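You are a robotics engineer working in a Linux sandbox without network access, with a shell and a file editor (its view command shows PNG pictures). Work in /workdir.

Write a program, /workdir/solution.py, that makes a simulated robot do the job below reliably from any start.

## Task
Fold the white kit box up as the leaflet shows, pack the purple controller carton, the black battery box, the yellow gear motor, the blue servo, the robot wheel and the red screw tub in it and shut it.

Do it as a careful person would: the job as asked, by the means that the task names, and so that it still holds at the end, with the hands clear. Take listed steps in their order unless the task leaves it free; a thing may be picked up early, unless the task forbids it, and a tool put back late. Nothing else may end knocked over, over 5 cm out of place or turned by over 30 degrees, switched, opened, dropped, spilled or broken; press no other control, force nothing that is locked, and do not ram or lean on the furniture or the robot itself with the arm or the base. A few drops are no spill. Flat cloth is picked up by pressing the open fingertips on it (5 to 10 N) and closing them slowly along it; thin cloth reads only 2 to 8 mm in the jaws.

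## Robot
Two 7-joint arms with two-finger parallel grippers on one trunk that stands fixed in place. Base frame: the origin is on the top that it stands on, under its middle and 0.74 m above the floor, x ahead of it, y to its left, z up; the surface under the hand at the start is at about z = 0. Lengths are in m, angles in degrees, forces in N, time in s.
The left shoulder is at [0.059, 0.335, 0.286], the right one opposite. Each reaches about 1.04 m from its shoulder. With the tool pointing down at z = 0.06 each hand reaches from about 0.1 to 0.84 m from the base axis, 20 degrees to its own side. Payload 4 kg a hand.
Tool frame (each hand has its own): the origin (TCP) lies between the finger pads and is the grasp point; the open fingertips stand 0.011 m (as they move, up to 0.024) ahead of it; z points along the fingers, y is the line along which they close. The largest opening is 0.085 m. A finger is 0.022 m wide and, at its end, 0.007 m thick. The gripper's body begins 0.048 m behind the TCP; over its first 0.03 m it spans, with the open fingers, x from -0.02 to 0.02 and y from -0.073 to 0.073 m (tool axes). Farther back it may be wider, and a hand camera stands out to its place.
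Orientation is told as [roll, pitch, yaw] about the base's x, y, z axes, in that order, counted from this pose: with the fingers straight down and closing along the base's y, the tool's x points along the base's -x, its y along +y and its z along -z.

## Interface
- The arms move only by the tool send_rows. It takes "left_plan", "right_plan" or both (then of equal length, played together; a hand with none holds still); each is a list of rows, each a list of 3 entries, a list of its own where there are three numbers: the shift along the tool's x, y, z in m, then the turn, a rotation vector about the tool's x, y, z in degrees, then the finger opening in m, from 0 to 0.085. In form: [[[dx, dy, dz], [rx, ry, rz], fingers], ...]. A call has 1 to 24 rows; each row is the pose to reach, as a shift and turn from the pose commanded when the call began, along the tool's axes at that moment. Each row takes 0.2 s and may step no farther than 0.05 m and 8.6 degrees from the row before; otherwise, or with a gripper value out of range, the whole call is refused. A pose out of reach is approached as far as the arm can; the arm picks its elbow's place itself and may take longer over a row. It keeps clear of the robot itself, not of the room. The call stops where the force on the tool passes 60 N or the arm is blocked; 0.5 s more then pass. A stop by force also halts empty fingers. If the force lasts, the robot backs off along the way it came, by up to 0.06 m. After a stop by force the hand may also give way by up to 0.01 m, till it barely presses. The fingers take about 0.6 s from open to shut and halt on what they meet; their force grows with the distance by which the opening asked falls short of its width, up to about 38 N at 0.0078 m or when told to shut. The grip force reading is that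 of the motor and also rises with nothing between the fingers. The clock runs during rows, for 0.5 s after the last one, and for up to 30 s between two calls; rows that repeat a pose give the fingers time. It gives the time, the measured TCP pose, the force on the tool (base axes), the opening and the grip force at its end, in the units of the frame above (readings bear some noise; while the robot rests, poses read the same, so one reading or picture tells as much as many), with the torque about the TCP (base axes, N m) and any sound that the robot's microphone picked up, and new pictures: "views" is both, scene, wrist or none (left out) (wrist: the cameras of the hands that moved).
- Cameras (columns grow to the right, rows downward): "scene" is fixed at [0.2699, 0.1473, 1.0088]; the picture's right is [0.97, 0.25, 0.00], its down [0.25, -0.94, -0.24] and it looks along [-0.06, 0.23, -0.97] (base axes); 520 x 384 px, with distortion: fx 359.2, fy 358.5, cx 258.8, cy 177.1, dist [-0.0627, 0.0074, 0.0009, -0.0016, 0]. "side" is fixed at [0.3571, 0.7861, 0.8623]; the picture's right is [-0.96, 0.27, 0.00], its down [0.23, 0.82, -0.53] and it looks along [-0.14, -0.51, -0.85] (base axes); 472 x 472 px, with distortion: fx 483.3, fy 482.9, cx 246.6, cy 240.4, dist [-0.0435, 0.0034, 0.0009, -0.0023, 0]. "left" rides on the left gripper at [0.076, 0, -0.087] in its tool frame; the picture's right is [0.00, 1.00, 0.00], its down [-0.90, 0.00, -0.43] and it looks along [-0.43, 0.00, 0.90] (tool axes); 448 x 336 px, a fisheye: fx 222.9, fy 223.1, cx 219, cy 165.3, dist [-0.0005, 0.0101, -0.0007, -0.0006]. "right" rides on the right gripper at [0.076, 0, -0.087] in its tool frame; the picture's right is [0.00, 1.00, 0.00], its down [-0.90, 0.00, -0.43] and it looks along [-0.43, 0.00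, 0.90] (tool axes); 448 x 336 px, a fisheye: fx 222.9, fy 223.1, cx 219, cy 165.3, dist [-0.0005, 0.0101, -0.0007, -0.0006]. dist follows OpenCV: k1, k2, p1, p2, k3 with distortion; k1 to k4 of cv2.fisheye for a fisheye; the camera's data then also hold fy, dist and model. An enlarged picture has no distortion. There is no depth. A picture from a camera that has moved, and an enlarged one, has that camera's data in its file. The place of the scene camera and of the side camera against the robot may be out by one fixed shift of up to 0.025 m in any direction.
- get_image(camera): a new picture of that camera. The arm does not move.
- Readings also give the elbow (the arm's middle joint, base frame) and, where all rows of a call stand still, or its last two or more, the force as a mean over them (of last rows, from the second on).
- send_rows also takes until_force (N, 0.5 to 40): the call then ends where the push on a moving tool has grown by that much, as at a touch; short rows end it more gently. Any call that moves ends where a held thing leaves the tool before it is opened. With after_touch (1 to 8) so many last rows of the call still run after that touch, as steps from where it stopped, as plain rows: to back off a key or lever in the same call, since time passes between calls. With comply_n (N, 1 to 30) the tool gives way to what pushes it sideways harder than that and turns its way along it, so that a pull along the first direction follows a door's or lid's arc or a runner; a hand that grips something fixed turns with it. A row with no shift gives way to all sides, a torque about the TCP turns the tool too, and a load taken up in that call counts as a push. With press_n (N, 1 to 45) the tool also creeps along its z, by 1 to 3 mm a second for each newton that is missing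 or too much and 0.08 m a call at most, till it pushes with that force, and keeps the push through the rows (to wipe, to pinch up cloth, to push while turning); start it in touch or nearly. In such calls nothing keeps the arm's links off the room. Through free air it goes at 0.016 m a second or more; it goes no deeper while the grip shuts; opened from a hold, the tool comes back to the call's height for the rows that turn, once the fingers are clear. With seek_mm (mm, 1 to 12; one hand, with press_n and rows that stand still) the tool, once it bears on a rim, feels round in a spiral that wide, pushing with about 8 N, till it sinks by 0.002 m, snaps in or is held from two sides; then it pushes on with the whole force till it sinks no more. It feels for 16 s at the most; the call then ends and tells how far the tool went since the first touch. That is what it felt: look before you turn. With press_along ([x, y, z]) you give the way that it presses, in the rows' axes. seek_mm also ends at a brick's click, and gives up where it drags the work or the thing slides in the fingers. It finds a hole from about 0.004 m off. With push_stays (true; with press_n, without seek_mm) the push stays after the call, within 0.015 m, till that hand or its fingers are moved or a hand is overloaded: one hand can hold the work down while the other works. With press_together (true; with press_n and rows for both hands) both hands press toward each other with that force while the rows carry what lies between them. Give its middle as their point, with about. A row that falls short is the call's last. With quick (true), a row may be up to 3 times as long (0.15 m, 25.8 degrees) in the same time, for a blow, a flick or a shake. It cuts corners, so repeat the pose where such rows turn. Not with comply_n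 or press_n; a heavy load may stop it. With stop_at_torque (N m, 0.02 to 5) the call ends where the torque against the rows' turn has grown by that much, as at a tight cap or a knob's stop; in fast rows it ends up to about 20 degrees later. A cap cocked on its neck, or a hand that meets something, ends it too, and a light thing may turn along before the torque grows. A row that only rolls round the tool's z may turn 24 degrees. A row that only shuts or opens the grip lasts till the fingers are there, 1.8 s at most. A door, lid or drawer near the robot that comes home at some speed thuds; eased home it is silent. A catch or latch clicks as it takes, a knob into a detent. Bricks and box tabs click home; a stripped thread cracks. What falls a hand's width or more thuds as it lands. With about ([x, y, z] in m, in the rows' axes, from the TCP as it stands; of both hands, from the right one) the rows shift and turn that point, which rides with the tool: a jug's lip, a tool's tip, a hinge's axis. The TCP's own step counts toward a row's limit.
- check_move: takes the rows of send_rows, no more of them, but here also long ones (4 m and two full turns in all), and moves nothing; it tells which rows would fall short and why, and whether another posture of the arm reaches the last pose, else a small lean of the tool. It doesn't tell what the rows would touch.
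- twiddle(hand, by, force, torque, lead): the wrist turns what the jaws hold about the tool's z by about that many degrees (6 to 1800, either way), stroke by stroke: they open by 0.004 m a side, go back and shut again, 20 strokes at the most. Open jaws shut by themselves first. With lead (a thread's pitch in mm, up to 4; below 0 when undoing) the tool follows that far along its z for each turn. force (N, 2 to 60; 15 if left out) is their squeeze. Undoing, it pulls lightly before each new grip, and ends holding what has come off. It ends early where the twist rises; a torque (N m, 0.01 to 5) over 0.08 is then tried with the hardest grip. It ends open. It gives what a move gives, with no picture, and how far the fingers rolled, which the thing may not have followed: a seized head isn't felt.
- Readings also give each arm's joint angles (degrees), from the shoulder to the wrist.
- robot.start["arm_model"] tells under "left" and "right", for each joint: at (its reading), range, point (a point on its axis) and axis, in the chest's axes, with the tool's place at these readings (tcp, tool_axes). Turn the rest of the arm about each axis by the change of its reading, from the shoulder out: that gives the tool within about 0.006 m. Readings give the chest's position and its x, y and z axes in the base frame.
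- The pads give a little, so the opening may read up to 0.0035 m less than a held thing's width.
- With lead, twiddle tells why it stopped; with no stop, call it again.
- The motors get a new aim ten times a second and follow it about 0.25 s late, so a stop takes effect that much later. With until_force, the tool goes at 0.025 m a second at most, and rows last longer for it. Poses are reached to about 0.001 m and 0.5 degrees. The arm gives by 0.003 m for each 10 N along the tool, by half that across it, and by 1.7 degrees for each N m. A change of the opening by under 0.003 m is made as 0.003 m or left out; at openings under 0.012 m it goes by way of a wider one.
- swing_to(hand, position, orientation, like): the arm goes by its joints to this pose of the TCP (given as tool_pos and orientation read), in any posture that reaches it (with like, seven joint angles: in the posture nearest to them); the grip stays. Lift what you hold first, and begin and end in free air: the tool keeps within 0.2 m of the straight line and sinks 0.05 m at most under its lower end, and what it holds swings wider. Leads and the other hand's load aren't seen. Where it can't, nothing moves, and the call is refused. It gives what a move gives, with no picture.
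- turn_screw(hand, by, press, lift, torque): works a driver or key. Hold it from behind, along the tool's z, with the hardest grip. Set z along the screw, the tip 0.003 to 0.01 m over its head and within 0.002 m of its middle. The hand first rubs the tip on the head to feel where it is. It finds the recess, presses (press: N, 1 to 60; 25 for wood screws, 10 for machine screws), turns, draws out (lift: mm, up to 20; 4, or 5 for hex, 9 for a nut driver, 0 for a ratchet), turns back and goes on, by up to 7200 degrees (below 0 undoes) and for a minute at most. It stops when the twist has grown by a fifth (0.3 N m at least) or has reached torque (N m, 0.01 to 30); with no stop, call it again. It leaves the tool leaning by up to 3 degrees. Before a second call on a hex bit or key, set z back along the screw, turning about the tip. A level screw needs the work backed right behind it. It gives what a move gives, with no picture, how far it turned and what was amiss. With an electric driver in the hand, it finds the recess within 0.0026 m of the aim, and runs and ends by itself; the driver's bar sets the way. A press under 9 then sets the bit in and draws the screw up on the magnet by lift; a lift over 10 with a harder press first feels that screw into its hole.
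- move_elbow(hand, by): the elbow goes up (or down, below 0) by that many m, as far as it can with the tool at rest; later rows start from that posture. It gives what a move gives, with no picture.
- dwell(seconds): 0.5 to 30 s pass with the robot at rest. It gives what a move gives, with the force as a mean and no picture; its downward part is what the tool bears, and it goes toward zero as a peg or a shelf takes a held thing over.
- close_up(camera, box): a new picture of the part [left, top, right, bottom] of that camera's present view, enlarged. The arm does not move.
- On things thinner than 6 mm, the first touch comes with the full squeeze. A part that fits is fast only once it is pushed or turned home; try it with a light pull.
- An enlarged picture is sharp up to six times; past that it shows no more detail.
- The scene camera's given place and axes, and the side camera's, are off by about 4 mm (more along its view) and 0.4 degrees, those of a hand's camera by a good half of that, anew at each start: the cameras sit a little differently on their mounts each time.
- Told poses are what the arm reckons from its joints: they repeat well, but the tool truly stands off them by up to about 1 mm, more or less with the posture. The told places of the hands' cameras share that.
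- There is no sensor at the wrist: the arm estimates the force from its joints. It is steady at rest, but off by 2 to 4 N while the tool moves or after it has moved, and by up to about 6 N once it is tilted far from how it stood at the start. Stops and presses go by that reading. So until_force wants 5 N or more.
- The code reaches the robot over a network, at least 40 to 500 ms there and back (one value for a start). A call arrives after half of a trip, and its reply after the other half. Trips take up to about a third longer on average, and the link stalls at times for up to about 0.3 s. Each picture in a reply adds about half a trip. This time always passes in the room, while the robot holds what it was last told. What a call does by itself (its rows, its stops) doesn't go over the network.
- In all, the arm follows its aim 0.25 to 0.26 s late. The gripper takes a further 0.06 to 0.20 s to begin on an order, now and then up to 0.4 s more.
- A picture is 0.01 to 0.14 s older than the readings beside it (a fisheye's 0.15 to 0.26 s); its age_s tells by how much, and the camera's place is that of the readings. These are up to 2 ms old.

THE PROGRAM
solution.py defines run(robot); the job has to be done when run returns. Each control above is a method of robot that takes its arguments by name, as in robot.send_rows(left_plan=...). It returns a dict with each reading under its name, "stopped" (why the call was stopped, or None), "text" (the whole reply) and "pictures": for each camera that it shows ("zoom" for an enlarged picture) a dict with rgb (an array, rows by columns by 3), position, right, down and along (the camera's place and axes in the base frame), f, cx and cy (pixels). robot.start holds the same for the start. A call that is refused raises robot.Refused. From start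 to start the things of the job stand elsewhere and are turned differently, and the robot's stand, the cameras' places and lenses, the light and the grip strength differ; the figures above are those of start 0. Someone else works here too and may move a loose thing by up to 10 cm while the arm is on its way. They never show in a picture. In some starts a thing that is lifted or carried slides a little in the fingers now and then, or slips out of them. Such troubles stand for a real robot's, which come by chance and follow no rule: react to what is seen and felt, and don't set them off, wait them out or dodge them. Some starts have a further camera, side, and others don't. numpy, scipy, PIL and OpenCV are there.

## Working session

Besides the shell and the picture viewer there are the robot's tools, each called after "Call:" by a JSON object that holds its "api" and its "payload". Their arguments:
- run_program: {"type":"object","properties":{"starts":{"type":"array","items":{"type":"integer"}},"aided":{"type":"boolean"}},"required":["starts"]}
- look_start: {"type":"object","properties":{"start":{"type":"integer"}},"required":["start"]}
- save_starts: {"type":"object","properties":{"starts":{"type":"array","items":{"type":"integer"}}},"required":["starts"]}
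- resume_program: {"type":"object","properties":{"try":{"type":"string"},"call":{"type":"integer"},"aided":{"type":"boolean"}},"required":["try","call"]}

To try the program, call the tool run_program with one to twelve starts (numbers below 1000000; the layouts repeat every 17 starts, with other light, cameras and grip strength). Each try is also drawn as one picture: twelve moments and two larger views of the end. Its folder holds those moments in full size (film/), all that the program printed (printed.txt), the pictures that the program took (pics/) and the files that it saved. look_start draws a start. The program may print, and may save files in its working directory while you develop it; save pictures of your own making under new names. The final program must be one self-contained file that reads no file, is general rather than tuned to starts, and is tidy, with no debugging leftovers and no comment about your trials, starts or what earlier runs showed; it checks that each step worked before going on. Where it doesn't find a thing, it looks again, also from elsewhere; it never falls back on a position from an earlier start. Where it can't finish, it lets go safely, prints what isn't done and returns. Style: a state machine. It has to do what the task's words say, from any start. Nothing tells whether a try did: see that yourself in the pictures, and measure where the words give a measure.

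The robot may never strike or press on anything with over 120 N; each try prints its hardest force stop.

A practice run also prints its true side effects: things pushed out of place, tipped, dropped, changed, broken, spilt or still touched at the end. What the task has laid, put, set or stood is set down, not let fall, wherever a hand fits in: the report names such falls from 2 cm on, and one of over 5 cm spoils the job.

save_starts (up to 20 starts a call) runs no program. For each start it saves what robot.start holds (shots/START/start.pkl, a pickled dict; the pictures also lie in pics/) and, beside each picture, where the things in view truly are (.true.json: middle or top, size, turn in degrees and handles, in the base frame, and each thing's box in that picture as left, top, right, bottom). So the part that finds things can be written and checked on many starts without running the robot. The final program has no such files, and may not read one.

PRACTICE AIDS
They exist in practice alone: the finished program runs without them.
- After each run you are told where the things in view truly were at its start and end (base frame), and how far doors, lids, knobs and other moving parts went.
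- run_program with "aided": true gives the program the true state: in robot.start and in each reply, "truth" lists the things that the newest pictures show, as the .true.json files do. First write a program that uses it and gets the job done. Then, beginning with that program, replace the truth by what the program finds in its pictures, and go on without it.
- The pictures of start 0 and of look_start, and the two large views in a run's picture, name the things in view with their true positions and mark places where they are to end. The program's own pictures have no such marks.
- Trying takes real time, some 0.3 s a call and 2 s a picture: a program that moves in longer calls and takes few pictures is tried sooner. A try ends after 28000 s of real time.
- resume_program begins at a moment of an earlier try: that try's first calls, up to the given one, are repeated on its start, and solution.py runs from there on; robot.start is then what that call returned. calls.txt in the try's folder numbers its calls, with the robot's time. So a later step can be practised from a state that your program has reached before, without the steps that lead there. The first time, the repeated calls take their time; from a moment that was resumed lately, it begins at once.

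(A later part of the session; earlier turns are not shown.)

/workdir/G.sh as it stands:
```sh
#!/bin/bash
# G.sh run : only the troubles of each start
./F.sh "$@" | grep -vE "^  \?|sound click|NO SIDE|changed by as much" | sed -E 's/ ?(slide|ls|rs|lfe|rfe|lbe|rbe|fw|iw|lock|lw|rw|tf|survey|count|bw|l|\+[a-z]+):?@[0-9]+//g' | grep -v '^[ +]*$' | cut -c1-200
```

Call:
{"api": "run_program", "payload": {"starts": [1020,1025,1028,1029,1031,1032,1033,1036,1042,1049,1050,1059], "aided": true}}

```text
start 1020: the program ran to its end; ended at 1224 s after 577 calls; force stops 0; side effects: none; picture: runs/080_start1020/film.png
truly, at the start (base frame, m): white kit box middle [0.23, 0.247, 0.001], turned 134.0 degrees; purple controller carton middle [0.495, 0.463, 0.013], turned -139.0 degrees; white kit box inside top [0.229, 0.246, 0.002], turned 134.0 degrees; black battery box middle [0.428, 0.405, 0.013], turned -142.0 degrees; yellow gear motor middle [0.446, 0.52, 0.014], turned -138.0 degrees; blue servo middle [0.38, 0.462, 0.012], turned -141.0 degrees; robot wheel middle [0.397, 0.578, 0.013], turned -137.0 degrees; red screw tub middle [0.33, 0.521, 0.014], turned -140.0 degrees; box leaflet middle [0.326, -0.022, 0.133], turned -143.0 degrees; goods tray middle [0.413, 0.492, 0.005], turned -140.0 degrees; white kit box left side middle [0.319, 0.155, 0.001], turned to 0.0 degrees (shut 90.0, open 0.0); white kit box left back ear middle [0.246, 0.086, 0.001], turned to 0.0 degrees (shut 90.0, open 0.0); white kit box left front ear middle [0.392, 0.226, 0.001], turned to -0.0 degrees (shut 90.0, open 0.0); white kit box left lid wing middle [0.167, 0.022, 0.001], turned to 0.0 degrees (shut 90.0, open 0.0); white kit box back wall middle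 [0.157, 0.177, 0.001], turned to -0.0 degrees (shut 90.0, open 0.0); white kit box inner wall middle [0.345, 0.357, 0.001], turned to -0.0 degrees (shut 90.0, open 0.0)
truly, at the end (base frame, m): white kit box wall top middle [0.152, 0.165, 0.054], turned to 94.3 degrees (shut 90.0, open 0.0); white kit box front wall middle [0.154, 0.166, 0.028], turned to 89.5 degrees (shut 90.0, open 0.0); white kit box inner wall middle [0.149, 0.165, 0.028], turned to 84.9 degrees (shut 90.0, open 0.0); white kit box lid flap middle [0.146, 0.165, 0.028], turned to 86.9 degrees (shut 90.0, open 0.0); white kit box lid middle [0.074, 0.162, 0.053], turned to 93.0 degrees (shut 90.0, open 0.0); white kit box left lid wing middle [0.081, 0.066, 0.032], turned to 92.1 degrees (shut 90.0, open 0.0); white kit box right lid wing middle [0.073, 0.259, 0.032], turned to 92.3 degrees (shut 90.0, open 0.0); white kit box back wall middle [0.004, 0.159, 0.028], turned to 88.2 degrees (shut 90.0, open 0.0); white kit box left side middle [0.084, 0.061, 0.028], turned to 90.1 degrees (shut 90.0, open 0.0); white kit box right side middle [0.075, 0.263, 0.028], turned to 89.7 degrees (shut 90.0, open 0.0); box leaflet middle [0.326, -0.022, 0.133], turned -143.0 degrees; goods tray middle [0.413, 0.492, 0.005], turned -140.0 degrees
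truly, parts that move: white kit box left side turns from 90 (shut) to 0 (open) degrees: 0 at the start, 0 to 164.3 on the way, 90.1 at the end; white kit box left back ear turns from 90 (shut) to 0 (open) degrees: 0 at the start, -79.4 to 172 on the way, 89.7 at the end; white kit box left front ear turns from 90 (shut) to 0 (open) degrees: -0 at the start, -73.7 to 172 on the way, 89.6 at the end; white kit box left lid wing turns from 90 (shut) to 0 (open) degrees: 0 at the start, 0 to 172 on the way, 92.1 at the end; white kit box back wall turns from 90 (shut) to 0 (open) degrees: -0 at the start, -0.6 to 90.5 on the way, 88.2 at the end; white kit box inner wall turns from 90 (shut) to 0 (open) degrees: -0 at the start, -0 to 97.9 on the way, 84.9 at the end; white kit box wall top turns from 90 (shut) to 0 (open) degrees: -0 at the start, -0 to 96.4 on the way, 94.3 at the end; white kit box right front ear turns from 90 (shut) to 0 (open) degrees: -0 at the start, -73.2 to 172 on the way, 89.6 at the end

start 1025: the program ran to its end; ended at 1224 s after 584 calls; force stops 0; side effects: none; picture: runs/080_start1025/film.png
truly, at the start (base frame, m): white kit box middle [0.138, 0.11, 0.001], turned 126.0 degrees; purple controller carton middle [0.389, 0.397, 0.013], turned -139.0 degrees; white kit box inside top [0.137, 0.109, 0.002], turned 126.0 degrees; black battery box middle [0.322, 0.341, 0.013], turned -142.0 degrees; yellow gear motor middle [0.34, 0.456, 0.014], turned -138.0 degrees; blue servo middle [0.274, 0.397, 0.012], turned -141.0 degrees; robot wheel middle [0.291, 0.514, 0.013], turned -137.0 degrees; red screw tub middle [0.224, 0.457, 0.014], turned -140.0 degrees; box leaflet middle [0.319, -0.067, 0.133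], turned -143.0 degrees; white kit box left front ear middle [0.295, 0.067, 0.001], turned to -0.0 degrees (shut 90.0, open 0.0); white kit box left side middle [0.213, 0.007, 0.001], turned to 0.0 degrees (shut 90.0, open 0.0); goods tray middle [0.307, 0.427, 0.005], turned -140.0 degrees; white kit box wall top middle [0.243, 0.186, 0.001], turned to -0.0 degrees (shut 90.0, open 0.0); white kit box inner wall middle [0.266, 0.203, 0.001], turned to -0.0 degrees (shut 90.0, open 0.0); white kit box front wall middle [0.22, 0.169, 0.001], turned to -0.0 degrees (shut 90.0, open 0.0); white kit box left back ear middle [0.131, -0.052, 0.001], turned to 0.0 degrees (shut 90.0, open 0.0)
truly, at the end (base frame, m): white kit box wall top middle [0.1, 0.154, 0.054], turned to 93.3 degrees (shut 90.0, open 0.0); white kit box lid flap middle [0.094, 0.155, 0.032], turned to 88.0 degrees (shut 90.0, open 0.0); white kit box front wall middle [0.103, 0.153, 0.028], turned to 89.5 degrees (shut 90.0, open 0.0); white kit box inner wall middle [0.098, 0.154, 0.028], turned to 85.9 degrees (shut 90.0, open 0.0); white kit box lid middle [0.023, 0.164, 0.054], turned to 91.9 degrees (shut 90.0, open 0.0); white kit box right lid wing middle [0.039, 0.259, 0.034], turned to 92.0 degrees (shut 90.0, open 0.0); white kit box back wall middle [-0.047, 0.173, 0.028], turned to 87.8 degrees (shut 90.0, open 0.0); white kit box right side middle [0.041, 0.263, 0.028], turned to 89.7 degrees (shut 90.0, open 0.0); white kit box left side middle [0.015, 0.063, 0.028], turned to 89.7 degrees (shut 90.0, open 0.0); box leaflet middle [0.319, -0.067, 0.133], turned -143.0 degrees; goods tray middle [0.307, 0.427, 0.005], turned -140.0 degrees; yellow polishing cloth middle [0.554, 0.238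, 0.018], its own corners [[0.592, 0.172, 0.001], [0.662, 0.221, 0.007], [0.478, 0.282, 0.001], [0.459, 0.156, 0.001]], 29% lying open
truly, parts that move: white kit box left front ear turns from 90 (shut) to 0 (open) degrees: -0 at the start, -75.2 to 172 on the way, 89.7 at the end; white kit box left side turns from 90 (shut) to 0 (open) degrees: 0 at the start, 0 to 164.9 on the way, 89.7 at the end; white kit box wall top turns from 90 (shut) to 0 (open) degrees: -0 at the start, -0 to 96 on the way, 93.3 at the end; white kit box inner wall turns from 90 (shut) to 0 (open) degrees: -0 at the start, -0 to 104.2 on the way, 85.9 at the end; white kit box front wall turns from 90 (shut) to 0 (open) degrees: -0 at the start, -0 to 90.5 on the way, 89.5 at the end; white kit box left back ear turns from 90 (shut) to 0 (open) degrees: 0 at the start, -82 to 172 on the way, 90 at the end; white kit box right front ear turns from 90 (shut) to 0 (open) degrees: -0 at the start, -73.4 to 172 on the way, 89.6 at the end; white kit box back wall turns from 90 (shut) to 0 (open) degrees: -0 at the start, -0.2 to 90.5 on the way, 87.8 at the end

start 1028: the program ran to its end; ended at 1228 s after 558 calls; force stops 0; side effects: none; picture: runs/080_start1028/film.png
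truly, at the start (base frame, m): white kit box middle [0.221, 0.224, 0.001], turned 140.0 degrees; purple controller carton middle [0.465, 0.456, 0.013], turned -147.0 degrees; white kit box inside top [0.22, 0.223, 0.002], turned 140.0 degrees; black battery box middle [0.39, 0.41, 0.013], turned -150.0 degrees; yellow gear motor middle [0.425, 0.521, 0.014], turned -146.0 degrees; blue servo middle [0.352, 0.473, 0.012], turned -149.0 degrees; robot wheel middle [0.386, 0.585, 0.013], turned -145.0 degrees; red screw tub middle [0.311, 0.539, 0.014], turned -148.0 degrees; box leaflet middle [0.375, -0.018, 0.133], turned -135.0 degrees; goods tray middle [0.388, 0.498, 0.005], turned -148.0 degrees; white kit box left side middle [0.318, 0.141, 0.001], turned to 0.0 degrees (shut 90.0, open 0.0); white kit box left back ear middle [0.253, 0.065, 0.001], turned to 0.0 degrees (shut 90.0, open 0.0); white kit box left front ear middle [0.384, 0.219, 0.001], turned to -0.0 degrees (shut 90.0, open 0.0); white kit box left lid wing middle [0.18, -0.007, 0.001], turned to 0.0 degrees (shut 90.0, open 0.0); white kit box back wall middle [0.155, 0.146, 0.001], turned to -0.0 degrees (shut 90.0, open 0.0); white kit box inner wall middle [0.323, 0.344, 0.001], turned to -0.0 degrees (shut 90.0, open 0.0)
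truly, at the end (base frame, m): white kit box wall top middle [0.126, 0.149, 0.054], turned to 85.7 degrees (shut 90.0, open 0.0); white kit box front wall middle [0.129, 0.149, 0.028], turned to 89.5 degrees (shut 90.0, open 0.0); white kit box inner wall middle [0.124, 0.149, 0.028], turned to 93.5 degrees (shut 90.0, open 0.0); white kit box lid flap middle [0.121, 0.149, 0.029], turned to 88.9 degrees (shut 90.0, open 0.0); white kit box lid middle [0.051, 0.156, 0.053], turned to 91.3 degrees (shut 90.0, open 0.0); white kit box left lid wing middle [0.044, 0.06, 0.032], turned to 92.7 degrees (shut 90.0, open 0.0); white kit box left side middle [0.044, 0.055, 0.028], turned to 89.7 degrees (shut 90.0, open 0.0); white kit box back wall middle [-0.02, 0.164, 0.028], turned to 89.8 degrees (shut 90.0, open 0.0); white kit box right side middle [0.064, 0.257, 0.028], turned to 89.3 degrees (shut 90.0, open 0.0); box leaflet middle [0.375, -0.018, 0.133], turned -135.0 degrees; goods tray middle [0.388, 0.497, 0.005], turned -148.0 degrees
truly, parts that move: white kit box left side turns from 90 (shut) to 0 (open) degrees: 0 at the start, 0 to 164.5 on the way, 89.7 at the end; white kit box left back ear turns from 90 (shut) to 0 (open) degrees: 0 at the start, -80.2 to 172 on the way, 90 at the end; white kit box left front ear turns from 90 (shut) to 0 (open) degrees: -0 at the start, -74.1 to 172 on the way, 89.6 at the end; white kit box left lid wing turns from 90 (shut) to 0 (open) degrees: 0 at the start, 0 to 172 on the way, 92.7 at the end; white kit box back wall turns from 90 (shut) to 0 (open) degrees: -0 at the start, -0.5 to 90.5 on the way, 89.8 at the end; white kit box inner wall turns from 90 (shut) to 0 (open) degrees: -0 at the start, -0 to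 120.2 on the way, 93.5 at the end; white kit box front wall turns from 90 (shut) to 0 (open) degrees: -0 at the start, -10.8 to 90.4 on the way, 89.5 at the end; white kit box wall top turns from 90 (shut) to 0 (open) degrees: -0 at the start, -0 to 90.1 on the way, 85.7 at the end

start 1029: the program ran to its end; ended at 1161 s after 589 calls; force stops 0; side effects: none; picture: runs/080_start1029/film.png
truly, at the start (base frame, m): white kit box middle [0.204, 0.225, 0.001], turned 144.0 degrees; purple controller carton middle [0.475, 0.446, 0.013], turned -140.0 degrees; white kit box inside top [0.203, 0.224, 0.002], turned 144.0 degrees; black battery box middle [0.407, 0.39, 0.013], turned -143.0 degrees; yellow gear motor middle [0.427, 0.504, 0.014], turned -139.0 degrees; blue servo middle [0.36, 0.447, 0.012], turned -142.0 degrees; robot wheel middle [0.379, 0.563, 0.013], turned -138.0 degrees; red screw tub middle [0.31, 0.507, 0.014], turned -141.0 degrees; box leaflet middle [0.382, 0.031, 0.133], turned -125.0 degrees; white kit box left side middle [0.307, 0.149, 0.001], turned to 0.0 degrees (shut 90.0, open 0.0); white kit box left back ear middle [0.247, 0.069, 0.001], turned to 0.0 degrees (shut 90.0, open 0.0); goods tray middle [0.393, 0.477, 0.005], turned -141.0 degrees; white kit box left front ear middle [0.367, 0.231, 0.001], turned to -0.0 degrees (shut 90.0, open 0.0); white kit box left lid wing middle [0.179, -0.008, 0.001], turned to 0.0 degrees (shut 90.0, open 0.0); white kit box back wall middle [0.144, 0.144, 0.001], turned to -0.0 degrees (shut 90.0, open 0.0); white kit box front wall middle [0.264, 0.307, 0.001], turned to -0.0 degrees (shut 90.0, open 0.0)
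truly, at the end (base frame, m): white kit box middle [0.062, 0.166, 0.001], turned 94.0 degrees; white kit box wall top middle [0.135, 0.171, 0.054], turned to 90.6 degrees (shut 90.0, open 0.0); white kit box lid flap middle [0.128, 0.17, 0.035], turned to 88.8 degrees (shut 90.0, open 0.0); white kit box front wall middle [0.137, 0.171, 0.028], turned to 89.5 degrees (shut 90.0, open 0.0); white kit box lid middle [0.056, 0.166, 0.056], turned to 90.9 degrees (shut 90.0, open 0.0); white kit box right lid wing middle [0.054, 0.263, 0.035], turned to 91.6 degrees (shut 90.0, open 0.0); white kit box right side middle [0.056, 0.267, 0.028], turned to 89.3 degrees (shut 90.0, open 0.0); white kit box left side middle [0.069, 0.065, 0.028], turned to 89.9 degrees (shut 90.0, open 0.0); white kit box back wall middle [-0.013, 0.161, 0.028], turned to 87.7 degrees (shut 90.0, open 0.0); box leaflet middle [0.386, 0.027, 0.133], turned -126.0 degrees; goods tray middle [0.393, 0.476, 0.005], turned -141.0 degrees
truly, parts that move: white kit box left side turns from 90 (shut) to 0 (open) degrees: 0 at the start, 0 to 164.5 on the way, 89.9 at the end; white kit box left back ear turns from 90 (shut) to 0 (open) degrees: 0 at the start, -80.5 to 172 on the way, 89.6 at the end; white kit box left front ear turns from 90 (shut) to 0 (open) degrees: -0 at the start, -74.1 to 172 on the way, 90 at the end; white kit box left lid wing turns from 90 (shut) to 0 (open) degrees: 0 at the start, 0 to 172 on the way, 91.9 at the end; white kit box back wall turns from 90 (shut) to 0 (open) degrees: -0 at the start, -0.6 to 90.5 on the way, 87.7 at the end; white kit box front wall turns from 90 (shut) to 0 (open) degrees: -0 at the start, -0 to 90.5 on the way, 89.5 at the end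; white kit box wall top turns from 90 (shut) to 0 (open) degrees: -0 at the start, -0.1 to 92.1 on the way, 90.6 at the end; white kit box inner wall turns from 90 (shut) to 0 (open) degrees: -0 at the start, -0 to 105.4 on the way, 88.6 at the end

start 1031: the program ran to its end; ended at 992 s after 502 calls; force stops 0; side effects: none; picture: runs/080_start1031/film.png
truly, at the start (base frame, m): white kit box middle [0.219, 0.214, 0.001], turned 124.0 degrees; purple controller carton middle [0.482, 0.481, 0.013], turned -143.0 degrees; white kit box inside top [0.218, 0.213, 0.002], turned 124.0 degrees; black battery box middle [0.411, 0.43, 0.013], turned -146.0 degrees; yellow gear motor middle [0.438, 0.543, 0.014], turned -142.0 degrees; blue servo middle [0.367, 0.49, 0.012], turned -145.0 degrees; robot wheel middle [0.393, 0.605, 0.013], turned -141.0 degrees; red screw tub middle [0.322, 0.553, 0.014], turned -144.0 degrees; box leaflet middle [0.381, -0.032, 0.133], turned -130.0 degrees; white kit box left side middle [0.291, 0.108, 0.001], turned to 0.0 degrees (shut 90.0, open 0.0); white kit box left front ear middle [0.374, 0.166, 0.001], turned to -0.0 degrees (shut 90.0, open 0.0); white kit box left back ear middle [0.208, 0.052, 0.001], turned to 0.0 degrees (shut 90.0, open 0.0); white kit box front wall middle [0.302, 0.271, 0.001], turned to -0.0 degrees (shut 90.0, open 0.0); goods tray middle [0.402, 0.517, 0.005], turned -144.0 degrees; white kit box wall top middle [0.326, 0.287, 0.001], turned to -0.0 degrees (shut 90.0, open 0.0); white kit box inner wall middle [0.349, 0.303, 0.001], turned to -0.0 degrees (shut 90.0, open 0.0)
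truly, at the end (base frame, m): white kit box wall top middle [0.186, 0.075, 0.054], turned to 94.6 degrees (shut 90.0, open 0.0); white kit box lid flap middle [0.189, 0.08, 0.033], turned to 88.3 degrees (shut 90.0, open 0.0); white kit box front wall middle [0.185, 0.073, 0.028], turned to 89.5 degrees (shut 90.0, open 0.0); white kit box inner wall middle [0.187, 0.077, 0.028], turned to 84.6 degrees (shut 90.0, open 0.0); white kit box lid middle [0.219, 0.145, 0.055], turned to 91.5 degrees (shut 90.0, open 0.0); white kit box left lid wing middle [0.13, 0.183, 0.034], turned to 92.0 degrees (shut 90.0, open 0.0); white kit box right lid wing middle [0.305, 0.101, 0.034], turned to 92.1 degrees (shut 90.0, open 0.0); white kit box left side middle [0.125, 0.183, 0.028], turned to 89.6 degrees (shut 90.0, open 0.0); white kit box right side middle [0.308, 0.098, 0.028], turned to 89.9 degrees (shut 90.0, open 0.0); white kit box back wall middle [0.249, 0.209, 0.028], turned to 87.9 degrees (shut 90.0, open 0.0); box leaflet middle [0.381, -0.032, 0.133], turned -130.0 degrees; goods tray middle [0.402, 0.517, 0.005], turned -144.0 degrees; yellow polishing cloth middle [0.624, 0.309, 0.018], its own corners [[0.663, 0.242, 0.001], [0.733, 0.291, 0.007], [0.549, 0.353, 0.001], [0.529, 0.226, 0.001]], 29% lying open
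truly, parts that move: white kit box left side turns from 90 (shut) to 0 (open) degrees: 0 at the start, 0 to 164.6 on the way, 89.6 at the end; white kit box left front ear turns from 90 (shut) to 0 (open) degrees: -0 at the start, -74.4 to 172 on the way, 89.6 at the end; white kit box left back ear turns from 90 (shut) to 0 (open) degrees: 0 at the start, -81.1 to 172 on the way, 90 at the end; white kit box front wall turns from 90 (shut) to 0 (open) degrees: -0 at the start, -0 to 90.5 on the way, 89.5 at the end; white kit box wall top turns from 90 (shut) to 0 (open) degrees: -0 at the start, -0 to 96.3 on the way, 94.6 at the end; white kit box inner wall turns from 90 (shut) to 0 (open) degrees: -0 at the start, -0 to 125.9 on the way, 84.6 at the end; white kit box back wall turns from 90 (shut) to 0 (open) degrees: -0 at the start, -0.4 to 90.5 on the way, 87.9 at the end; white kit box left lid wing turns from 90 (shut) to 0 (open) degrees: 0 at the start, 0 to 172 on the way, 92 at the end

start 1032: the program ran to its end; ended at 1505 s after 673 calls; force stops 0; side effects: none; picture: runs/080_start1032/film.png
truly, at the start (base frame, m): white kit box middle [0.108, 0.122, 0.001], turned 124.0 degrees; purple controller carton middle [0.405, 0.376, 0.013], turned -133.0 degrees; white kit box inside top [0.107, 0.121, 0.002], turned 124.0 degrees; black battery box middle [0.344, 0.313, 0.013], turned -136.0 degrees; yellow gear motor middle [0.35, 0.429, 0.014], turned -132.0 degrees; blue servo middle [0.291, 0.364, 0.012], turned -135.0 degrees; robot wheel middle [0.295, 0.482, 0.013], turned -131.0 degrees; red screw tub middle [0.234, 0.418, 0.014], turned -134.0 degrees; box leaflet middle [0.257, -0.102, 0.133], turned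 -146.0 degrees; white kit box left front ear middle [0.264, 0.073, 0.001], turned to -0.0 degrees (shut 90.0, open 0.0); white kit box left side middle [0.18, 0.016, 0.001], turned to 0.0 degrees (shut 90.0, open 0.0); white kit box inner wall middle [0.24, 0.211, 0.001], turned to -0.0 degrees (shut 90.0, open 0.0); white kit box wall top middle [0.216, 0.195, 0.001], turned to -0.0 degrees (shut 90.0, open 0.0); goods tray middle [0.32, 0.397, 0.005], turned -134.0 degrees; white kit box front wall middle [0.192, 0.179, 0.001], turned to -0.0 degrees (shut 90.0, open 0.0); yellow polishing cloth middle [0.554, 0.238, 0.018], its own corners [[0.592, 0.172, 0.001], [0.662, 0.221, 0.007], [0.478, 0.282, 0.001], [0.459, 0.156, 0.001]], 29% lying open
truly, at the end (base frame, m): white kit box middle [-0.048, 0.152, 0.001], turned 49.0 degrees; white kit box wall top middle [0.008, 0.105, 0.054], turned to 92.0 degrees (shut 90.0, open 0.0); white kit box lid flap middle [0.003, 0.109, 0.036], turned to 89.9 degrees (shut 90.0, open 0.0); white kit box front wall middle [0.009, 0.103, 0.028], turned to 89.5 degrees (shut 90.0, open 0.0); white kit box lid middle [-0.051, 0.155, 0.056], turned to 89.8 degrees (shut 90.0, open 0.0); white kit box right lid wing middle [0.015, 0.226, 0.036], turned to 92.1 degrees (shut 90.0, open 0.0); white kit box right side middle [0.018, 0.229, 0.028], turned to 89.4 degrees (shut 90.0, open 0.0); white kit box back wall middle [-0.105, 0.201, 0.028], turned to 88.3 degrees (shut 90.0, open 0.0); white kit box left side middle [-0.113, 0.075, 0.028], turned to 89.8 degrees (shut 90.0, open 0.0); white kit box right back ear middle [-0.052, 0.252, 0.028], turned to 96.7 degrees (shut 90.0, open 0.0); box leaflet middle [0.257, -0.102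, 0.133], turned -146.0 degrees; goods tray middle [0.32, 0.398, 0.005], turned -134.0 degrees
truly, parts that move: white kit box left front ear turns from 90 (shut) to 0 (open) degrees: -0 at the start, -75.7 to 172 on the way, 89.6 at the end; white kit box left side turns from 90 (shut) to 0 (open) degrees: 0 at the start, 0 to 165.1 on the way, 89.8 at the end; white kit box inner wall turns from 90 (shut) to 0 (open) degrees: -0 at the start, -0 to 94.9 on the way, 87.2 at the end; white kit box wall top turns from 90 (shut) to 0 (open) degrees: -0 at the start, -0 to 93.5 on the way, 92 at the end; white kit box front wall turns from 90 (shut) to 0 (open) degrees: -0 at the start, -0 to 90.4 on the way, 89.5 at the end; white kit box back wall turns from 90 (shut) to 0 (open) degrees: -0 at the start, -0.4 to 90.5 on the way, 88.3 at the end; white kit box right back ear turns from 90 (shut) to 0 (open) degrees: 0 at the start, -63.9 to 172 on the way, 96.7 at the end; white kit box right side turns from 90 (shut) to 0 (open) degrees: 0 at the start, 0 to 161.3 on the way, 89.4 at the end

start 1033: the program ran to its end; ended at 980 s after 524 calls; force stops 0; side effects: none; picture: runs/080_start1033/film.png
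truly, at the start (base frame, m): white kit box middle [0.116, 0.126, 0.001], turned 113.0 degrees; purple controller carton middle [0.416, 0.439, 0.013], turned -118.0 degrees; white kit box inside top [0.115, 0.125, 0.002], turned 113.0 degrees; black battery box middle [0.373, 0.362, 0.013], turned -121.0 degrees; yellow gear motor middle [0.35, 0.476, 0.014], turned -117.0 degrees; blue servo middle [0.308, 0.398, 0.012], turned -120.0 degrees; robot wheel middle [0.283, 0.513, 0.013], turned -116.0 degrees; red screw tub middle [0.24, 0.436, 0.014], turned -119.0 degrees; box leaflet middle [0.365, -0.054, 0.133], turned -135.0 degrees; goods tray middle [0.328, 0.437, 0.005], turned -119.0 degrees; white kit box left front ear middle [0.259, 0.048, 0.001], turned to -0.0 degrees (shut 90.0, open 0.0); white kit box inner wall middle [0.263, 0.187, 0.001], turned to -0.0 degrees (shut 90.0, open 0.0); white kit box wall top middle [0.236, 0.176, 0.001], turned to -0.0 degrees (shut 90.0, open 0.0); white kit box front wall middle [0.21, 0.165, 0.001], turned to -0.0 degrees (shut 90.0, open 0.0); white kit box left side middle [0.166, 0.008, 0.001], turned to 0.0 degrees (shut 90.0, open 0.0); yellow polishing cloth middle [0.554, 0.238, 0.018], its own corners [[0.592, 0.172, 0.001], [0.662, 0.221, 0.007], [0.478, 0.282, 0.001], [0.459, 0.156, 0.001]], 29% lying open
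truly, at the end (base frame, m): white kit box wall top middle [0.125, 0.161, 0.054], turned to 93.9 degrees (shut 90.0, open 0.0); white kit box lid flap middle [0.119, 0.161, 0.036], turned to 89.3 degrees (shut 90.0, open 0.0); white kit box front wall middle [0.128, 0.161, 0.028], turned to 89.5 degrees (shut 90.0, open 0.0); white kit box inner wall middle [0.122, 0.161, 0.028], turned to 85.3 degrees (shut 90.0, open 0.0); white kit box lid middle [0.047, 0.165, 0.056], turned to 90.3 degrees (shut 90.0, open 0.0); white kit box right lid wing middle [0.057, 0.262, 0.036], turned to 91.5 degrees (shut 90.0, open 0.0); white kit box left lid wing middle [0.046, 0.068, 0.036], turned to 91.6 degrees (shut 90.0, open 0.0); white kit box back wall middle [-0.023, 0.17, 0.028], turned to 87.8 degrees (shut 90.0, open 0.0); white kit box right side middle [0.059, 0.266, 0.028], turned to 89.9 degrees (shut 90.0, open 0.0); white kit box left side middle [0.047, 0.064, 0.028], turned to 90.0 degrees (shut 90.0, open 0.0); box leaflet middle [0.365, -0.054, 0.133], turned -135.0 degrees; goods tray middle [0.328, 0.437, 0.005], turned -119.0 degrees; yellow polishing cloth middle [0.554, 0.238, 0.018], its own corners [[0.592, 0.172, 0.001], [0.662, 0.221, 0.007], [0.478, 0.282, 0.001], [0.459, 0.156, 0.001]], 29% lying open
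truly, parts that move: white kit box left front ear turns from 90 (shut) to 0 (open) degrees: -0 at the start, -75.3 to 172 on the way, 90 at the end; white kit box inner wall turns from 90 (shut) to 0 (open) degrees: -0 at the start, -0 to 95.4 on the way, 85.3 at the end; white kit box wall top turns from 90 (shut) to 0 (open) degrees: -0 at the start, -0 to 93.9 on the way, 93.9 at the end; white kit box front wall turns from 90 (shut) to 0 (open) degrees: -0 at the start, -0 to 90.5 on the way, 89.5 at the end; white kit box left side turns from 90 (shut) to 0 (open) degrees: 0 at the start, 0 to 164.9 on the way, 90 at the end; white kit box right front ear turns from 90 (shut) to 0 (open) degrees: -0 at the start, -76.6 to 172 on the way, 89.6 at the end; white kit box back wall turns from 90 (shut) to 0 (open) degrees: -0 at the start, -0.5 to 90.5 on the way, 87.8 at the end; white kit box right side turns from 90 (shut) to 0 (open) degrees: 0 at the start, 0 to 165.4 on the way, 89.9 at the end

start 1036: the program ran to its end; ended at 1157 s after 588 calls; force stops 0; side effects: none; picture: runs/080_start1036/film.png
truly, at the start (base frame, m): white kit box middle [0.209, 0.176, 0.001], turned 139.0 degrees; purple controller carton middle [0.471, 0.452, 0.013], turned -145.0 degrees; white kit box inside top [0.208, 0.175, 0.002], turned 139.0 degrees; black battery box middle [0.398, 0.403, 0.013], turned -148.0 degrees; yellow gear motor middle [0.428, 0.515, 0.014], turned -144.0 degrees; blue servo middle [0.356, 0.464, 0.012], turned -147.0 degrees; robot wheel middle [0.386, 0.578, 0.013], turned -143.0 degrees; red screw tub middle [0.313, 0.529, 0.014], turned -146.0 degrees; box leaflet middle [0.384, -0.043, 0.133], turned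 -135.0 degrees; white kit box left side middle [0.306, 0.093, 0.001], turned to 0.0 degrees (shut 90.0, open 0.0); white kit box left back ear middle [0.24, 0.017, 0.001], turned to 0.0 degrees (shut 90.0, open 0.0); goods tray middle [0.392, 0.49, 0.005], turned -146.0 degrees; white kit box left front ear middle [0.372, 0.17, 0.001], turned to -0.0 degrees (shut 90.0, open 0.0); white kit box left lid wing middle [0.167, -0.054, 0.001], turned to 0.0 degrees (shut 90.0, open 0.0); white kit box back wall middle [0.143, 0.099, 0.001], turned to -0.0 degrees (shut 90.0, open 0.0); white kit box front wall middle [0.275, 0.253, 0.001], turned to -0.0 degrees (shut 90.0, open 0.0)
truly, at the end (base frame, m): white kit box wall top middle [0.17, 0.049, 0.054], turned to 88.2 degrees (shut 90.0, open 0.0); white kit box lid flap middle [0.173, 0.055, 0.032], turned to 88.1 degrees (shut 90.0, open 0.0); white kit box front wall middle [0.169, 0.047, 0.028], turned to 89.5 degrees (shut 90.0, open 0.0); white kit box inner wall middle [0.172, 0.052, 0.028], turned to 91.0 degrees (shut 90.0, open 0.0); white kit box lid middle [0.211, 0.116, 0.054], turned to 91.8 degrees (shut 90.0, open 0.0); white kit box left lid wing middle [0.126, 0.163, 0.034], turned to 91.7 degrees (shut 90.0, open 0.0); white kit box right lid wing middle [0.292, 0.063, 0.034], turned to 91.9 degrees (shut 90.0, open 0.0); white kit box left side middle [0.121, 0.164, 0.028], turned to 89.3 degrees (shut 90.0, open 0.0); white kit box back wall middle [0.247, 0.176, 0.028], turned to 87.9 degrees (shut 90.0, open 0.0); white kit box right side middle [0.294, 0.059, 0.028], turned to 90.0 degrees (shut 90.0, open 0.0); box leaflet middle [0.384, -0.043, 0.133], turned -135.0 degrees; goods tray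 middle [0.392, 0.49, 0.005], turned -146.0 degrees; yellow polishing cloth middle [0.624, 0.309, 0.018], its own corners [[0.663, 0.242, 0.001], [0.733, 0.291, 0.007], [0.549, 0.353, 0.001], [0.529, 0.226, 0.001]], 29% lying open
truly, parts that move: white kit box left side turns from 90 (shut) to 0 (open) degrees: 0 at the start, 0 to 164.4 on the way, 89.3 at the end; white kit box left back ear turns from 90 (shut) to 0 (open) degrees: 0 at the start, -80.1 to 172 on the way, 91.7 at the end; white kit box left front ear turns from 90 (shut) to 0 (open) degrees: -0 at the start, -73.9 to 172 on the way, 89.6 at the end; white kit box left lid wing turns from 90 (shut) to 0 (open) degrees: 0 at the start, 0 to 172 on the way, 91.7 at the end; white kit box back wall turns from 90 (shut) to 0 (open) degrees: -0 at the start, -0.6 to 90.5 on the way, 87.9 at the end; white kit box front wall turns from 90 (shut) to 0 (open) degrees: -0 at the start, -0.2 to 90.5 on the way, 89.5 at the end; white kit box wall top turns from 90 (shut) to 0 (open) degrees: -0 at the start, -0 to 89.9 on the way, 88.2 at the end; white kit box inner wall turns from 90 (shut) to 0 (open) degrees: -0 at the start, -0 to 126 on the way, 91 at the end

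start 1042: the program ran to its end; ended at 1462 s after 649 calls; force stops 0; side effects: none; picture: runs/080_start1042/film.png
truly, at the start (base frame, m): white kit box middle [0.138, 0.11, 0.001], turned 126.0 degrees; purple controller carton middle [0.389, 0.397, 0.013], turned -139.0 degrees; white kit box inside top [0.137, 0.109, 0.002], turned 126.0 degrees; black battery box middle [0.322, 0.341, 0.013], turned -142.0 degrees; yellow gear motor middle [0.34, 0.455, 0.014], turned -138.0 degrees; blue servo middle [0.274, 0.397, 0.012], turned -141.0 degrees; robot wheel middle [0.291, 0.514, 0.013], turned -137.0 degrees; red screw tub middle [0.224, 0.457, 0.014], turned -140.0 degrees; box leaflet middle [0.319, -0.067, 0.133], turned -143.0 degrees; white kit box left front ear middle [0.295, 0.067, 0.001], turned to -0.0 degrees (shut 90.0, open 0.0); white kit box left side middle [0.213, 0.007, 0.001], turned to 0.0 degrees (shut 90.0, open 0.0); white kit box inner wall middle [0.266, 0.203, 0.001], turned to -0.0 degrees (shut 90.0, open 0.0); white kit box wall top middle [0.243, 0.186, 0.001], turned to -0.0 degrees (shut 90.0, open 0.0); white kit box front wall middle [0.22, 0.169, 0.001], turned to -0.0 degrees (shut 90.0, open 0.0); goods tray middle [0.307, 0.427, 0.005], turned -140.0 degrees; yellow polishing cloth middle [0.554, 0.238, 0.018], its own corners [[0.592, 0.172, 0.001], [0.662, 0.221, 0.007], [0.478, 0.282, 0.001], [0.459, 0.156, 0.001]], 29% lying open
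truly, at the end (base frame, m): white kit box wall top middle [0.04, 0.161, 0.054], turned to 92.8 degrees (shut 90.0, open 0.0); white kit box front wall middle [0.042, 0.161, 0.028], turned to 89.5 degrees (shut 90.0, open 0.0); white kit box lid flap middle [0.034, 0.163, 0.031], turned to 87.7 degrees (shut 90.0, open 0.0); white kit box inner wall middle [0.037, 0.162, 0.028], turned to 86.4 degrees (shut 90.0, open 0.0); white kit box lid middle [-0.035, 0.181, 0.054], turned to 92.3 degrees (shut 90.0, open 0.0); white kit box back wall middle [-0.103, 0.199, 0.028], turned to 88.1 degrees (shut 90.0, open 0.0); white kit box right lid wing middle [-0.007, 0.274, 0.033], turned to 92.5 degrees (shut 90.0, open 0.0); white kit box left side middle [-0.056, 0.082, 0.028], turned to 89.9 degrees (shut 90.0, open 0.0); white kit box right side middle [-0.004, 0.278, 0.028], turned to 89.5 degrees (shut 90.0, open 0.0); box leaflet middle [0.319, -0.067, 0.133], turned -143.0 degrees; goods tray middle [0.307, 0.427, 0.005], turned -140.0 degrees
truly, parts that move: white kit box left front ear turns from 90 (shut) to 0 (open) degrees: -0 at the start, -76.2 to 172 on the way, 89.6 at the end; white kit box left side turns from 90 (shut) to 0 (open) degrees: 0 at the start, 0 to 165.1 on the way, 89.9 at the end; white kit box inner wall turns from 90 (shut) to 0 (open) degrees: -0 at the start, -0 to 125.8 on the way, 86.4 at the end; white kit box wall top turns from 90 (shut) to 0 (open) degrees: -0 at the start, -0.1 to 96 on the way, 92.8 at the end; white kit box front wall turns from 90 (shut) to 0 (open) degrees: -0 at the start, -0 to 90.5 on the way, 89.5 at the end; white kit box left back ear turns from 90 (shut) to 0 (open) degrees: 0 at the start,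 -82 to 172 on the way, 93.7 at the end; white kit box right front ear turns from 90 (shut) to 0 (open) degrees: -0 at the start, -72.3 to 172 on the way, 89.6 at the end; white kit box back wall turns from 90 (shut) to 0 (open) degrees: -0 at the start, -0.3 to 90.5 on the way, 88.1 at the end

start 1049: the program ran to its end; ended at 1480 s after 645 calls; force stops 0; side effects: none; picture: runs/080_start1049/film.png
truly, at the start (base frame, m): white kit box middle [0.108, 0.122, 0.001], turned 124.0 degrees; purple controller carton middle [0.405, 0.376, 0.013], turned -133.0 degrees; white kit box inside top [0.107, 0.121, 0.002], turned 124.0 degrees; black battery box middle [0.344, 0.313, 0.013], turned -136.0 degrees; yellow gear motor middle [0.35, 0.429, 0.014], turned -132.0 degrees; blue servo middle [0.291, 0.364, 0.012], turned -135.0 degrees; robot wheel middle [0.295, 0.482, 0.013], turned -131.0 degrees; red screw tub middle [0.234, 0.418, 0.014], turned -134.0 degrees; box leaflet middle [0.257, -0.102, 0.133], turned -146.0 degrees; white kit box left front ear middle [0.264, 0.073, 0.001], turned to -0.0 degrees (shut 90.0, open 0.0); white kit box left side middle [0.18, 0.016, 0.001], turned to 0.0 degrees (shut 90.0, open 0.0); white kit box inner wall middle [0.24, 0.211, 0.001], turned to -0.0 degrees (shut 90.0, open 0.0); white kit box wall top middle [0.216, 0.195, 0.001], turned to -0.0 degrees (shut 90.0, open 0.0); white kit box front wall middle [0.192, 0.179, 0.001], turned to -0.0 degrees (shut 90.0, open 0.0); yellow polishing cloth middle [0.554, 0.238, 0.018], its own corners [[0.592, 0.172, 0.001], [0.662, 0.221, 0.007], [0.478, 0.282, 0.001], [0.459, 0.156, 0.001]], 29% lying open; goods tray middle [0.32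, 0.397, 0.005], turned -134.0 degrees
truly, at the end (base frame, m): white kit box middle [-0.053, 0.16, 0.001], turned 54.0 degrees; white kit box wall top middle [0.006, 0.117, 0.054], turned to 94.2 degrees (shut 90.0, open 0.0); white kit box front wall middle [0.008, 0.116, 0.028], turned to 89.5 degrees (shut 90.0, open 0.0); white kit box lid flap middle [0.001, 0.121, 0.031], turned to 88.3 degrees (shut 90.0, open 0.0); white kit box inner wall middle [0.004, 0.119, 0.028], turned to 85.0 degrees (shut 90.0, open 0.0); white kit box lid middle [-0.057, 0.163, 0.054], turned to 91.6 degrees (shut 90.0, open 0.0); white kit box right lid wing middle [0.003, 0.239, 0.033], turned to 92.4 degrees (shut 90.0, open 0.0); white kit box left lid wing middle [-0.111, 0.083, 0.033], turned to 92.6 degrees (shut 90.0, open 0.0); white kit box back wall middle [-0.113, 0.204, 0.028], turned to 88.4 degrees (shut 90.0, open 0.0); white kit box right side middle [0.007, 0.242, 0.028], turned to 89.6 degrees (shut 90.0, open 0.0); white kit box left side middle [-0.112, 0.078, 0.028], turned to 89.7 degrees (shut 90.0, open 0.0); box leaflet middle [0.258, -0.103, 0.133], turned -146.0 degrees; goods tray middle [0.32, 0.398, 0.005], turned -134.0 degrees
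truly, parts that move: white kit box left front ear turns from 90 (shut) to 0 (open) degrees: -0 at the start, -75 to 172.1 on the way, 89.6 at the end; white kit box left side turns from 90 (shut) to 0 (open) degrees: 0 at the start, 0 to 164.8 on the way, 89.7 at the end; white kit box inner wall turns from 90 (shut) to 0 (open) degrees: -0 at the start, -0 to 105.3 on the way, 85 at the end; white kit box wall top turns from 90 (shut) to 0 (open) degrees: -0 at the start, -0 to 96.5 on the way, 94.2 at the end; white kit box front wall turns from 90 (shut) to 0 (open) degrees: -0 at the start, -0 to 90.5 on the way, 89.5 at the end; white kit box left back ear turns from 90 (shut) to 0 (open) degrees: 0 at the start, -81.8 to 172 on the way, 97.6 at the end; white kit box back wall turns from 90 (shut) to 0 (open) degrees: -0 at the start, -0.5 to 90.6 on the way, 88.4 at the end; white kit box right back ear turns from 90 (shut) to 0 (open) degrees: 0 at the start, -77.4 to 172 on the way, 96.4 at the end

start 1050: the program ran to its end; ended at 1155 s after 605 calls; force stops 0; side effects: none; picture: runs/080_start1050/film.png
truly, at the start (base frame, m): white kit box middle [0.116, 0.126, 0.001], turned 113.0 degrees; purple controller carton middle [0.416, 0.439, 0.013], turned -118.0 degrees; white kit box inside top [0.115, 0.125, 0.002], turned 113.0 degrees; black battery box middle [0.373, 0.362, 0.013], turned -121.0 degrees; yellow gear motor middle [0.35, 0.476, 0.014], turned -117.0 degrees; blue servo middle [0.308, 0.398, 0.012], turned -120.0 degrees; robot wheel middle [0.283, 0.513, 0.013], turned -116.0 degrees; red screw tub middle [0.24, 0.436, 0.014], turned -119.0 degrees; box leaflet middle [0.365, -0.054, 0.133],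 turned -135.0 degrees; goods tray middle [0.328, 0.437, 0.005], turned -119.0 degrees; white kit box left front ear middle [0.259, 0.048, 0.001], turned to -0.0 degrees (shut 90.0, open 0.0); white kit box inner wall middle [0.263, 0.187, 0.001], turned to -0.0 degrees (shut 90.0, open 0.0); white kit box wall top middle [0.236, 0.176, 0.001], turned to -0.0 degrees (shut 90.0, open 0.0); white kit box front wall middle [0.21, 0.165, 0.001], turned to -0.0 degrees (shut 90.0, open 0.0); white kit box left side middle [0.166, 0.008, 0.001], turned to 0.0 degrees (shut 90.0, open 0.0); yellow polishing cloth middle [0.554, 0.238, 0.018], its own corners [[0.592, 0.172, 0.001], [0.662, 0.221, 0.007], [0.478, 0.282, 0.001], [0.459, 0.156, 0.001]], 29% lying open
truly, at the end (base frame, m): white kit box middle [-0.012, 0.168, 0.001], turned 83.0 degrees; white kit box wall top middle [0.06, 0.159, 0.054], turned to 89.6 degrees (shut 90.0, open 0.0); white kit box front wall middle [0.062, 0.159, 0.028], turned to 89.5 degrees (shut 90.0, open 0.0); white kit box lid flap middle [0.054, 0.16, 0.03], turned to 87.5 degrees (shut 90.0, open 0.0); white kit box inner wall middle [0.057, 0.159, 0.028], turned to 89.6 degrees (shut 90.0, open 0.0); white kit box lid middle [-0.017, 0.169, 0.053], turned to 92.4 degrees (shut 90.0, open 0.0); white kit box left lid wing middle [-0.026, 0.072, 0.033], turned to 91.5 degrees (shut 90.0, open 0.0); white kit box right lid wing middle [-0.002, 0.264, 0.033], turned to 91.6 degrees (shut 90.0, open 0.0); white kit box back wall middle [-0.087, 0.177, 0.028], turned to 88.1 degrees (shut 90.0, open 0.0); white kit box left side middle [-0.025, 0.068, 0.028], turned to 89.9 degrees (shut 90.0, open 0.0); white kit box right side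 middle [0.0, 0.268, 0.028], turned to 89.5 degrees (shut 90.0, open 0.0); box leaflet middle [0.365, -0.054, 0.133], turned -135.0 degrees; goods tray middle [0.328, 0.437, 0.005], turned -119.0 degrees
truly, parts that move: white kit box left front ear turns from 90 (shut) to 0 (open) degrees: -0 at the start, -75.8 to 172 on the way, 89.6 at the end; white kit box inner wall turns from 90 (shut) to 0 (open) degrees: -0 at the start, -0 to 107.2 on the way, 89.6 at the end; white kit box wall top turns from 90 (shut) to 0 (open) degrees: -0 at the start, -0 to 92.3 on the way, 89.6 at the end; white kit box front wall turns from 90 (shut) to 0 (open) degrees: -0 at the start, -14.6 to 90.5 on the way, 89.5 at the end; white kit box left side turns from 90 (shut) to 0 (open) degrees: 0 at the start, 0 to 165.2 on the way, 89.9 at the end; white kit box back wall turns from 90 (shut) to 0 (open) degrees: -0 at the start, -0.6 to 90.5 on the way, 88.1 at the end; white kit box right back ear turns from 90 (shut) to 0 (open) degrees: 0 at the start, -80.1 to 172 on the way, 90.4 at the end; white kit box right side turns from 90 (shut) to 0 (open) degrees: 0 at the start, 0 to 164.6 on the way, 89.5 at the end

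start 1059: the program ran to its end; ended at 1450 s after 658 calls; force stops 0; side effects: none; picture: runs/080_start1059/film.png
truly, at the start (base frame, m): white kit box middle [0.138, 0.11, 0.001], turned 126.0 degrees; purple controller carton middle [0.389, 0.397, 0.013], turned -139.0 degrees; white kit box inside top [0.137, 0.109, 0.002], turned 126.0 degrees; black battery box middle [0.322, 0.341, 0.013], turned -142.0 degrees; yellow gear motor middle [0.34, 0.455, 0.014], turned -138.0 degrees; blue servo middle [0.274, 0.397, 0.012], turned -141.0 degrees; robot wheel middle [0.291, 0.514, 0.013], turned -137.0 degrees; red screw tub middle [0.224, 0.457, 0.014], turned -140.0 degrees; box leaflet middle [0.319, -0.067, 0.133], turned -143.0 degrees; white kit box left front ear middle [0.295, 0.067, 0.001], turned to -0.0 degrees (shut 90.0, open 0.0); goods tray middle [0.307, 0.427, 0.005], turned -140.0 degrees; white kit box left side middle [0.213, 0.007, 0.001], turned to 0.0 degrees (shut 90.0, open 0.0); yellow polishing cloth middle [0.554, 0.238, 0.018], its own corners [[0.592, 0.172, 0.001], [0.662, 0.221, 0.007], [0.478, 0.282, 0.001], [0.459, 0.156, 0.001]], 29% lying open; white kit box wall top middle [0.243, 0.186, 0.001], turned to -0.0 degrees (shut 90.0, open 0.0); white kit box front wall middle [0.22, 0.169, 0.001], turned to -0.0 degrees (shut 90.0, open 0.0); white kit box inner wall middle [0.266, 0.203, 0.001], turned to -0.0 degrees (shut 90.0, open 0.0)
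truly, at the end (base frame, m): white kit box wall top middle [0.05, 0.155, 0.054], turned to 89.1 degrees (shut 90.0, open 0.0); white kit box front wall middle [0.052, 0.155, 0.028], turned to 89.5 degrees (shut 90.0, open 0.0); white kit box inner wall middle [0.047, 0.156, 0.028], turned to 90.1 degrees (shut 90.0, open 0.0); white kit box lid flap middle [0.044, 0.156, 0.029], turned to 88.4 degrees (shut 90.0, open 0.0); white kit box left front ear middle [0.037, 0.085, 0.028], turned to 89.6 degrees (shut 90.0, open 0.0); white kit box lid middle [-0.026, 0.169, 0.053], turned to 91.8 degrees (shut 90.0, open 0.0); white kit box left lid wing middle [-0.04, 0.073, 0.032], turned to 92.0 degrees (shut 90.0, open 0.0); white kit box left side middle [-0.04, 0.069, 0.028], turned to 89.3 degrees (shut 90.0, open 0.0); white kit box back wall middle [-0.095, 0.182, 0.028], turned to 89.3 degrees (shut 90.0, open 0.0); white kit box right side middle [-0.003, 0.268, 0.028], turned to 89.8 degrees (shut 90.0, open 0.0); box leaflet middle [0.319, -0.067, 0.133], turned -143.0 degrees; goods tray middle [0.307, 0.427, 0.005], turned -140.0 degrees
truly, parts that move: white kit box left front ear turns from 90 (shut) to 0 (open) degrees: -0 at the start, -75.7 to 172 on the way, 89.6 at the end; white kit box left side turns from 90 (shut) to 0 (open) degrees: 0 at the start, 0 to 165.1 on the way, 89.3 at the end; white kit box wall top turns from 90 (shut) to 0 (open) degrees: -0 at the start, -0 to 92.5 on the way, 89.1 at the end; white kit box front wall turns from 90 (shut) to 0 (open) degrees: -0 at the start, -0.5 to 90.4 on the way, 89.5 at the end; white kit box inner wall turns from 90 (shut) to 0 (open) degrees: -0 at the start, -0 to 105.7 on the way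, 90.1 at the end; white kit box left back ear turns from 90 (shut) to 0 (open) degrees: 0 at the start, -82 to 172 on the way, 90 at the end; white kit box back wall turns from 90 (shut) to 0 (open) degrees: -0 at the start, -0.3 to 90.5 on the way, 89.3 at the end; white kit box lid turns from 90 (shut) to 0 (open) degrees: 0 at the start, -0.8 to 91.8 on the way, 91.8 at the end
```

```bash
cd /workdir; ./G.sh 080 | grep -v "seek\|END\|The box is folded" | cut -c1-170; grep -c "The box is folded" runs/080*/log.txt | tr '\n' ' '
```

```text
# runs/080_start1020 
  move None
# runs/080_start1025 
# runs/080_start1028 
  stopped send_rows stopped in row 9 (right hand): the held thing left the tool; the commanded pose is now the measured one
  !!-> FAILED rfe=5/? pinch 0.0045 moved 4,-3  votes [-2952 -2008     0  -481  -568 -1137  -859]
# runs/080_start1029 
# runs/080_start1031 
  !!-> FAILED rw=2/? pinch None moved 1,0  votes [    0  -791 -2579 -4790 -5739 -5588]
# runs/080_start1032 
  move None
  stopped swing_to stopped (right hand): the held thing left the tool; the commanded pose is now the measured one
  sound thud
  blue servo: stopped (right hand): the held thing left the tool; the commanded pose is now the measured one
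# runs/080_start1033 
# runs/080_start1036 
  right back ear: a pose is out of reach
 recover:@179 
  !!-> FAILED lfe=87/94 rbe=22/22 pinch None moved 12,-1  votes [-2017 -1621  -772     0  -198  -743  -511]
  inner wall: the inner wall has not gone down between the jaws
 recover:@246 
  !!-> FAILED fw=46/? wt=36/? iw=20/? pinch None moved 5,1 rs:78>87 rfe:99>89 votes [    0 -1717 -4339 -7590]
  !!-> FAILED rw=4/? pinch None moved 0,0  votes [    0  -663 -2624 -4896 -5579 -5544]
# runs/080_start1042 
  stopped send_rows stopped in row 6 (right hand): the held thing left the tool; the commanded pose is now the measured one
# runs/080_start1049 
  left side: no free way for the arms
 recover:@65 
  move None
# runs/080_start1050 
  !!-> FAILED rfe=4/? pinch 0.0024 moved 1,-1  votes [-2747 -1863     0  -868  -916 -1338 -1118]
# runs/080_start1059 
  !!-> FAILED rbe=-6/? pinch 0.0288 moved 7,-5  votes [-1429  -644     0  -285  -522  -900  -517]
runs/080_start1020/log.txt:1 runs/080_start1025/log.txt:1 runs/080_start1028/log.txt:1 runs/080_start1029/log.txt:1 runs/080_start1031/log.txt:1 runs/080_start1032/log.txt:1 runs/080_start1033/log.txt:1 runs/080_start1036/log.txt:1 runs/080_start1042/log.txt:1 runs/080_start1049/log.txt:1 runs/080_start1050/log.txt:1 runs/080_start1059/log.txt:1 
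```

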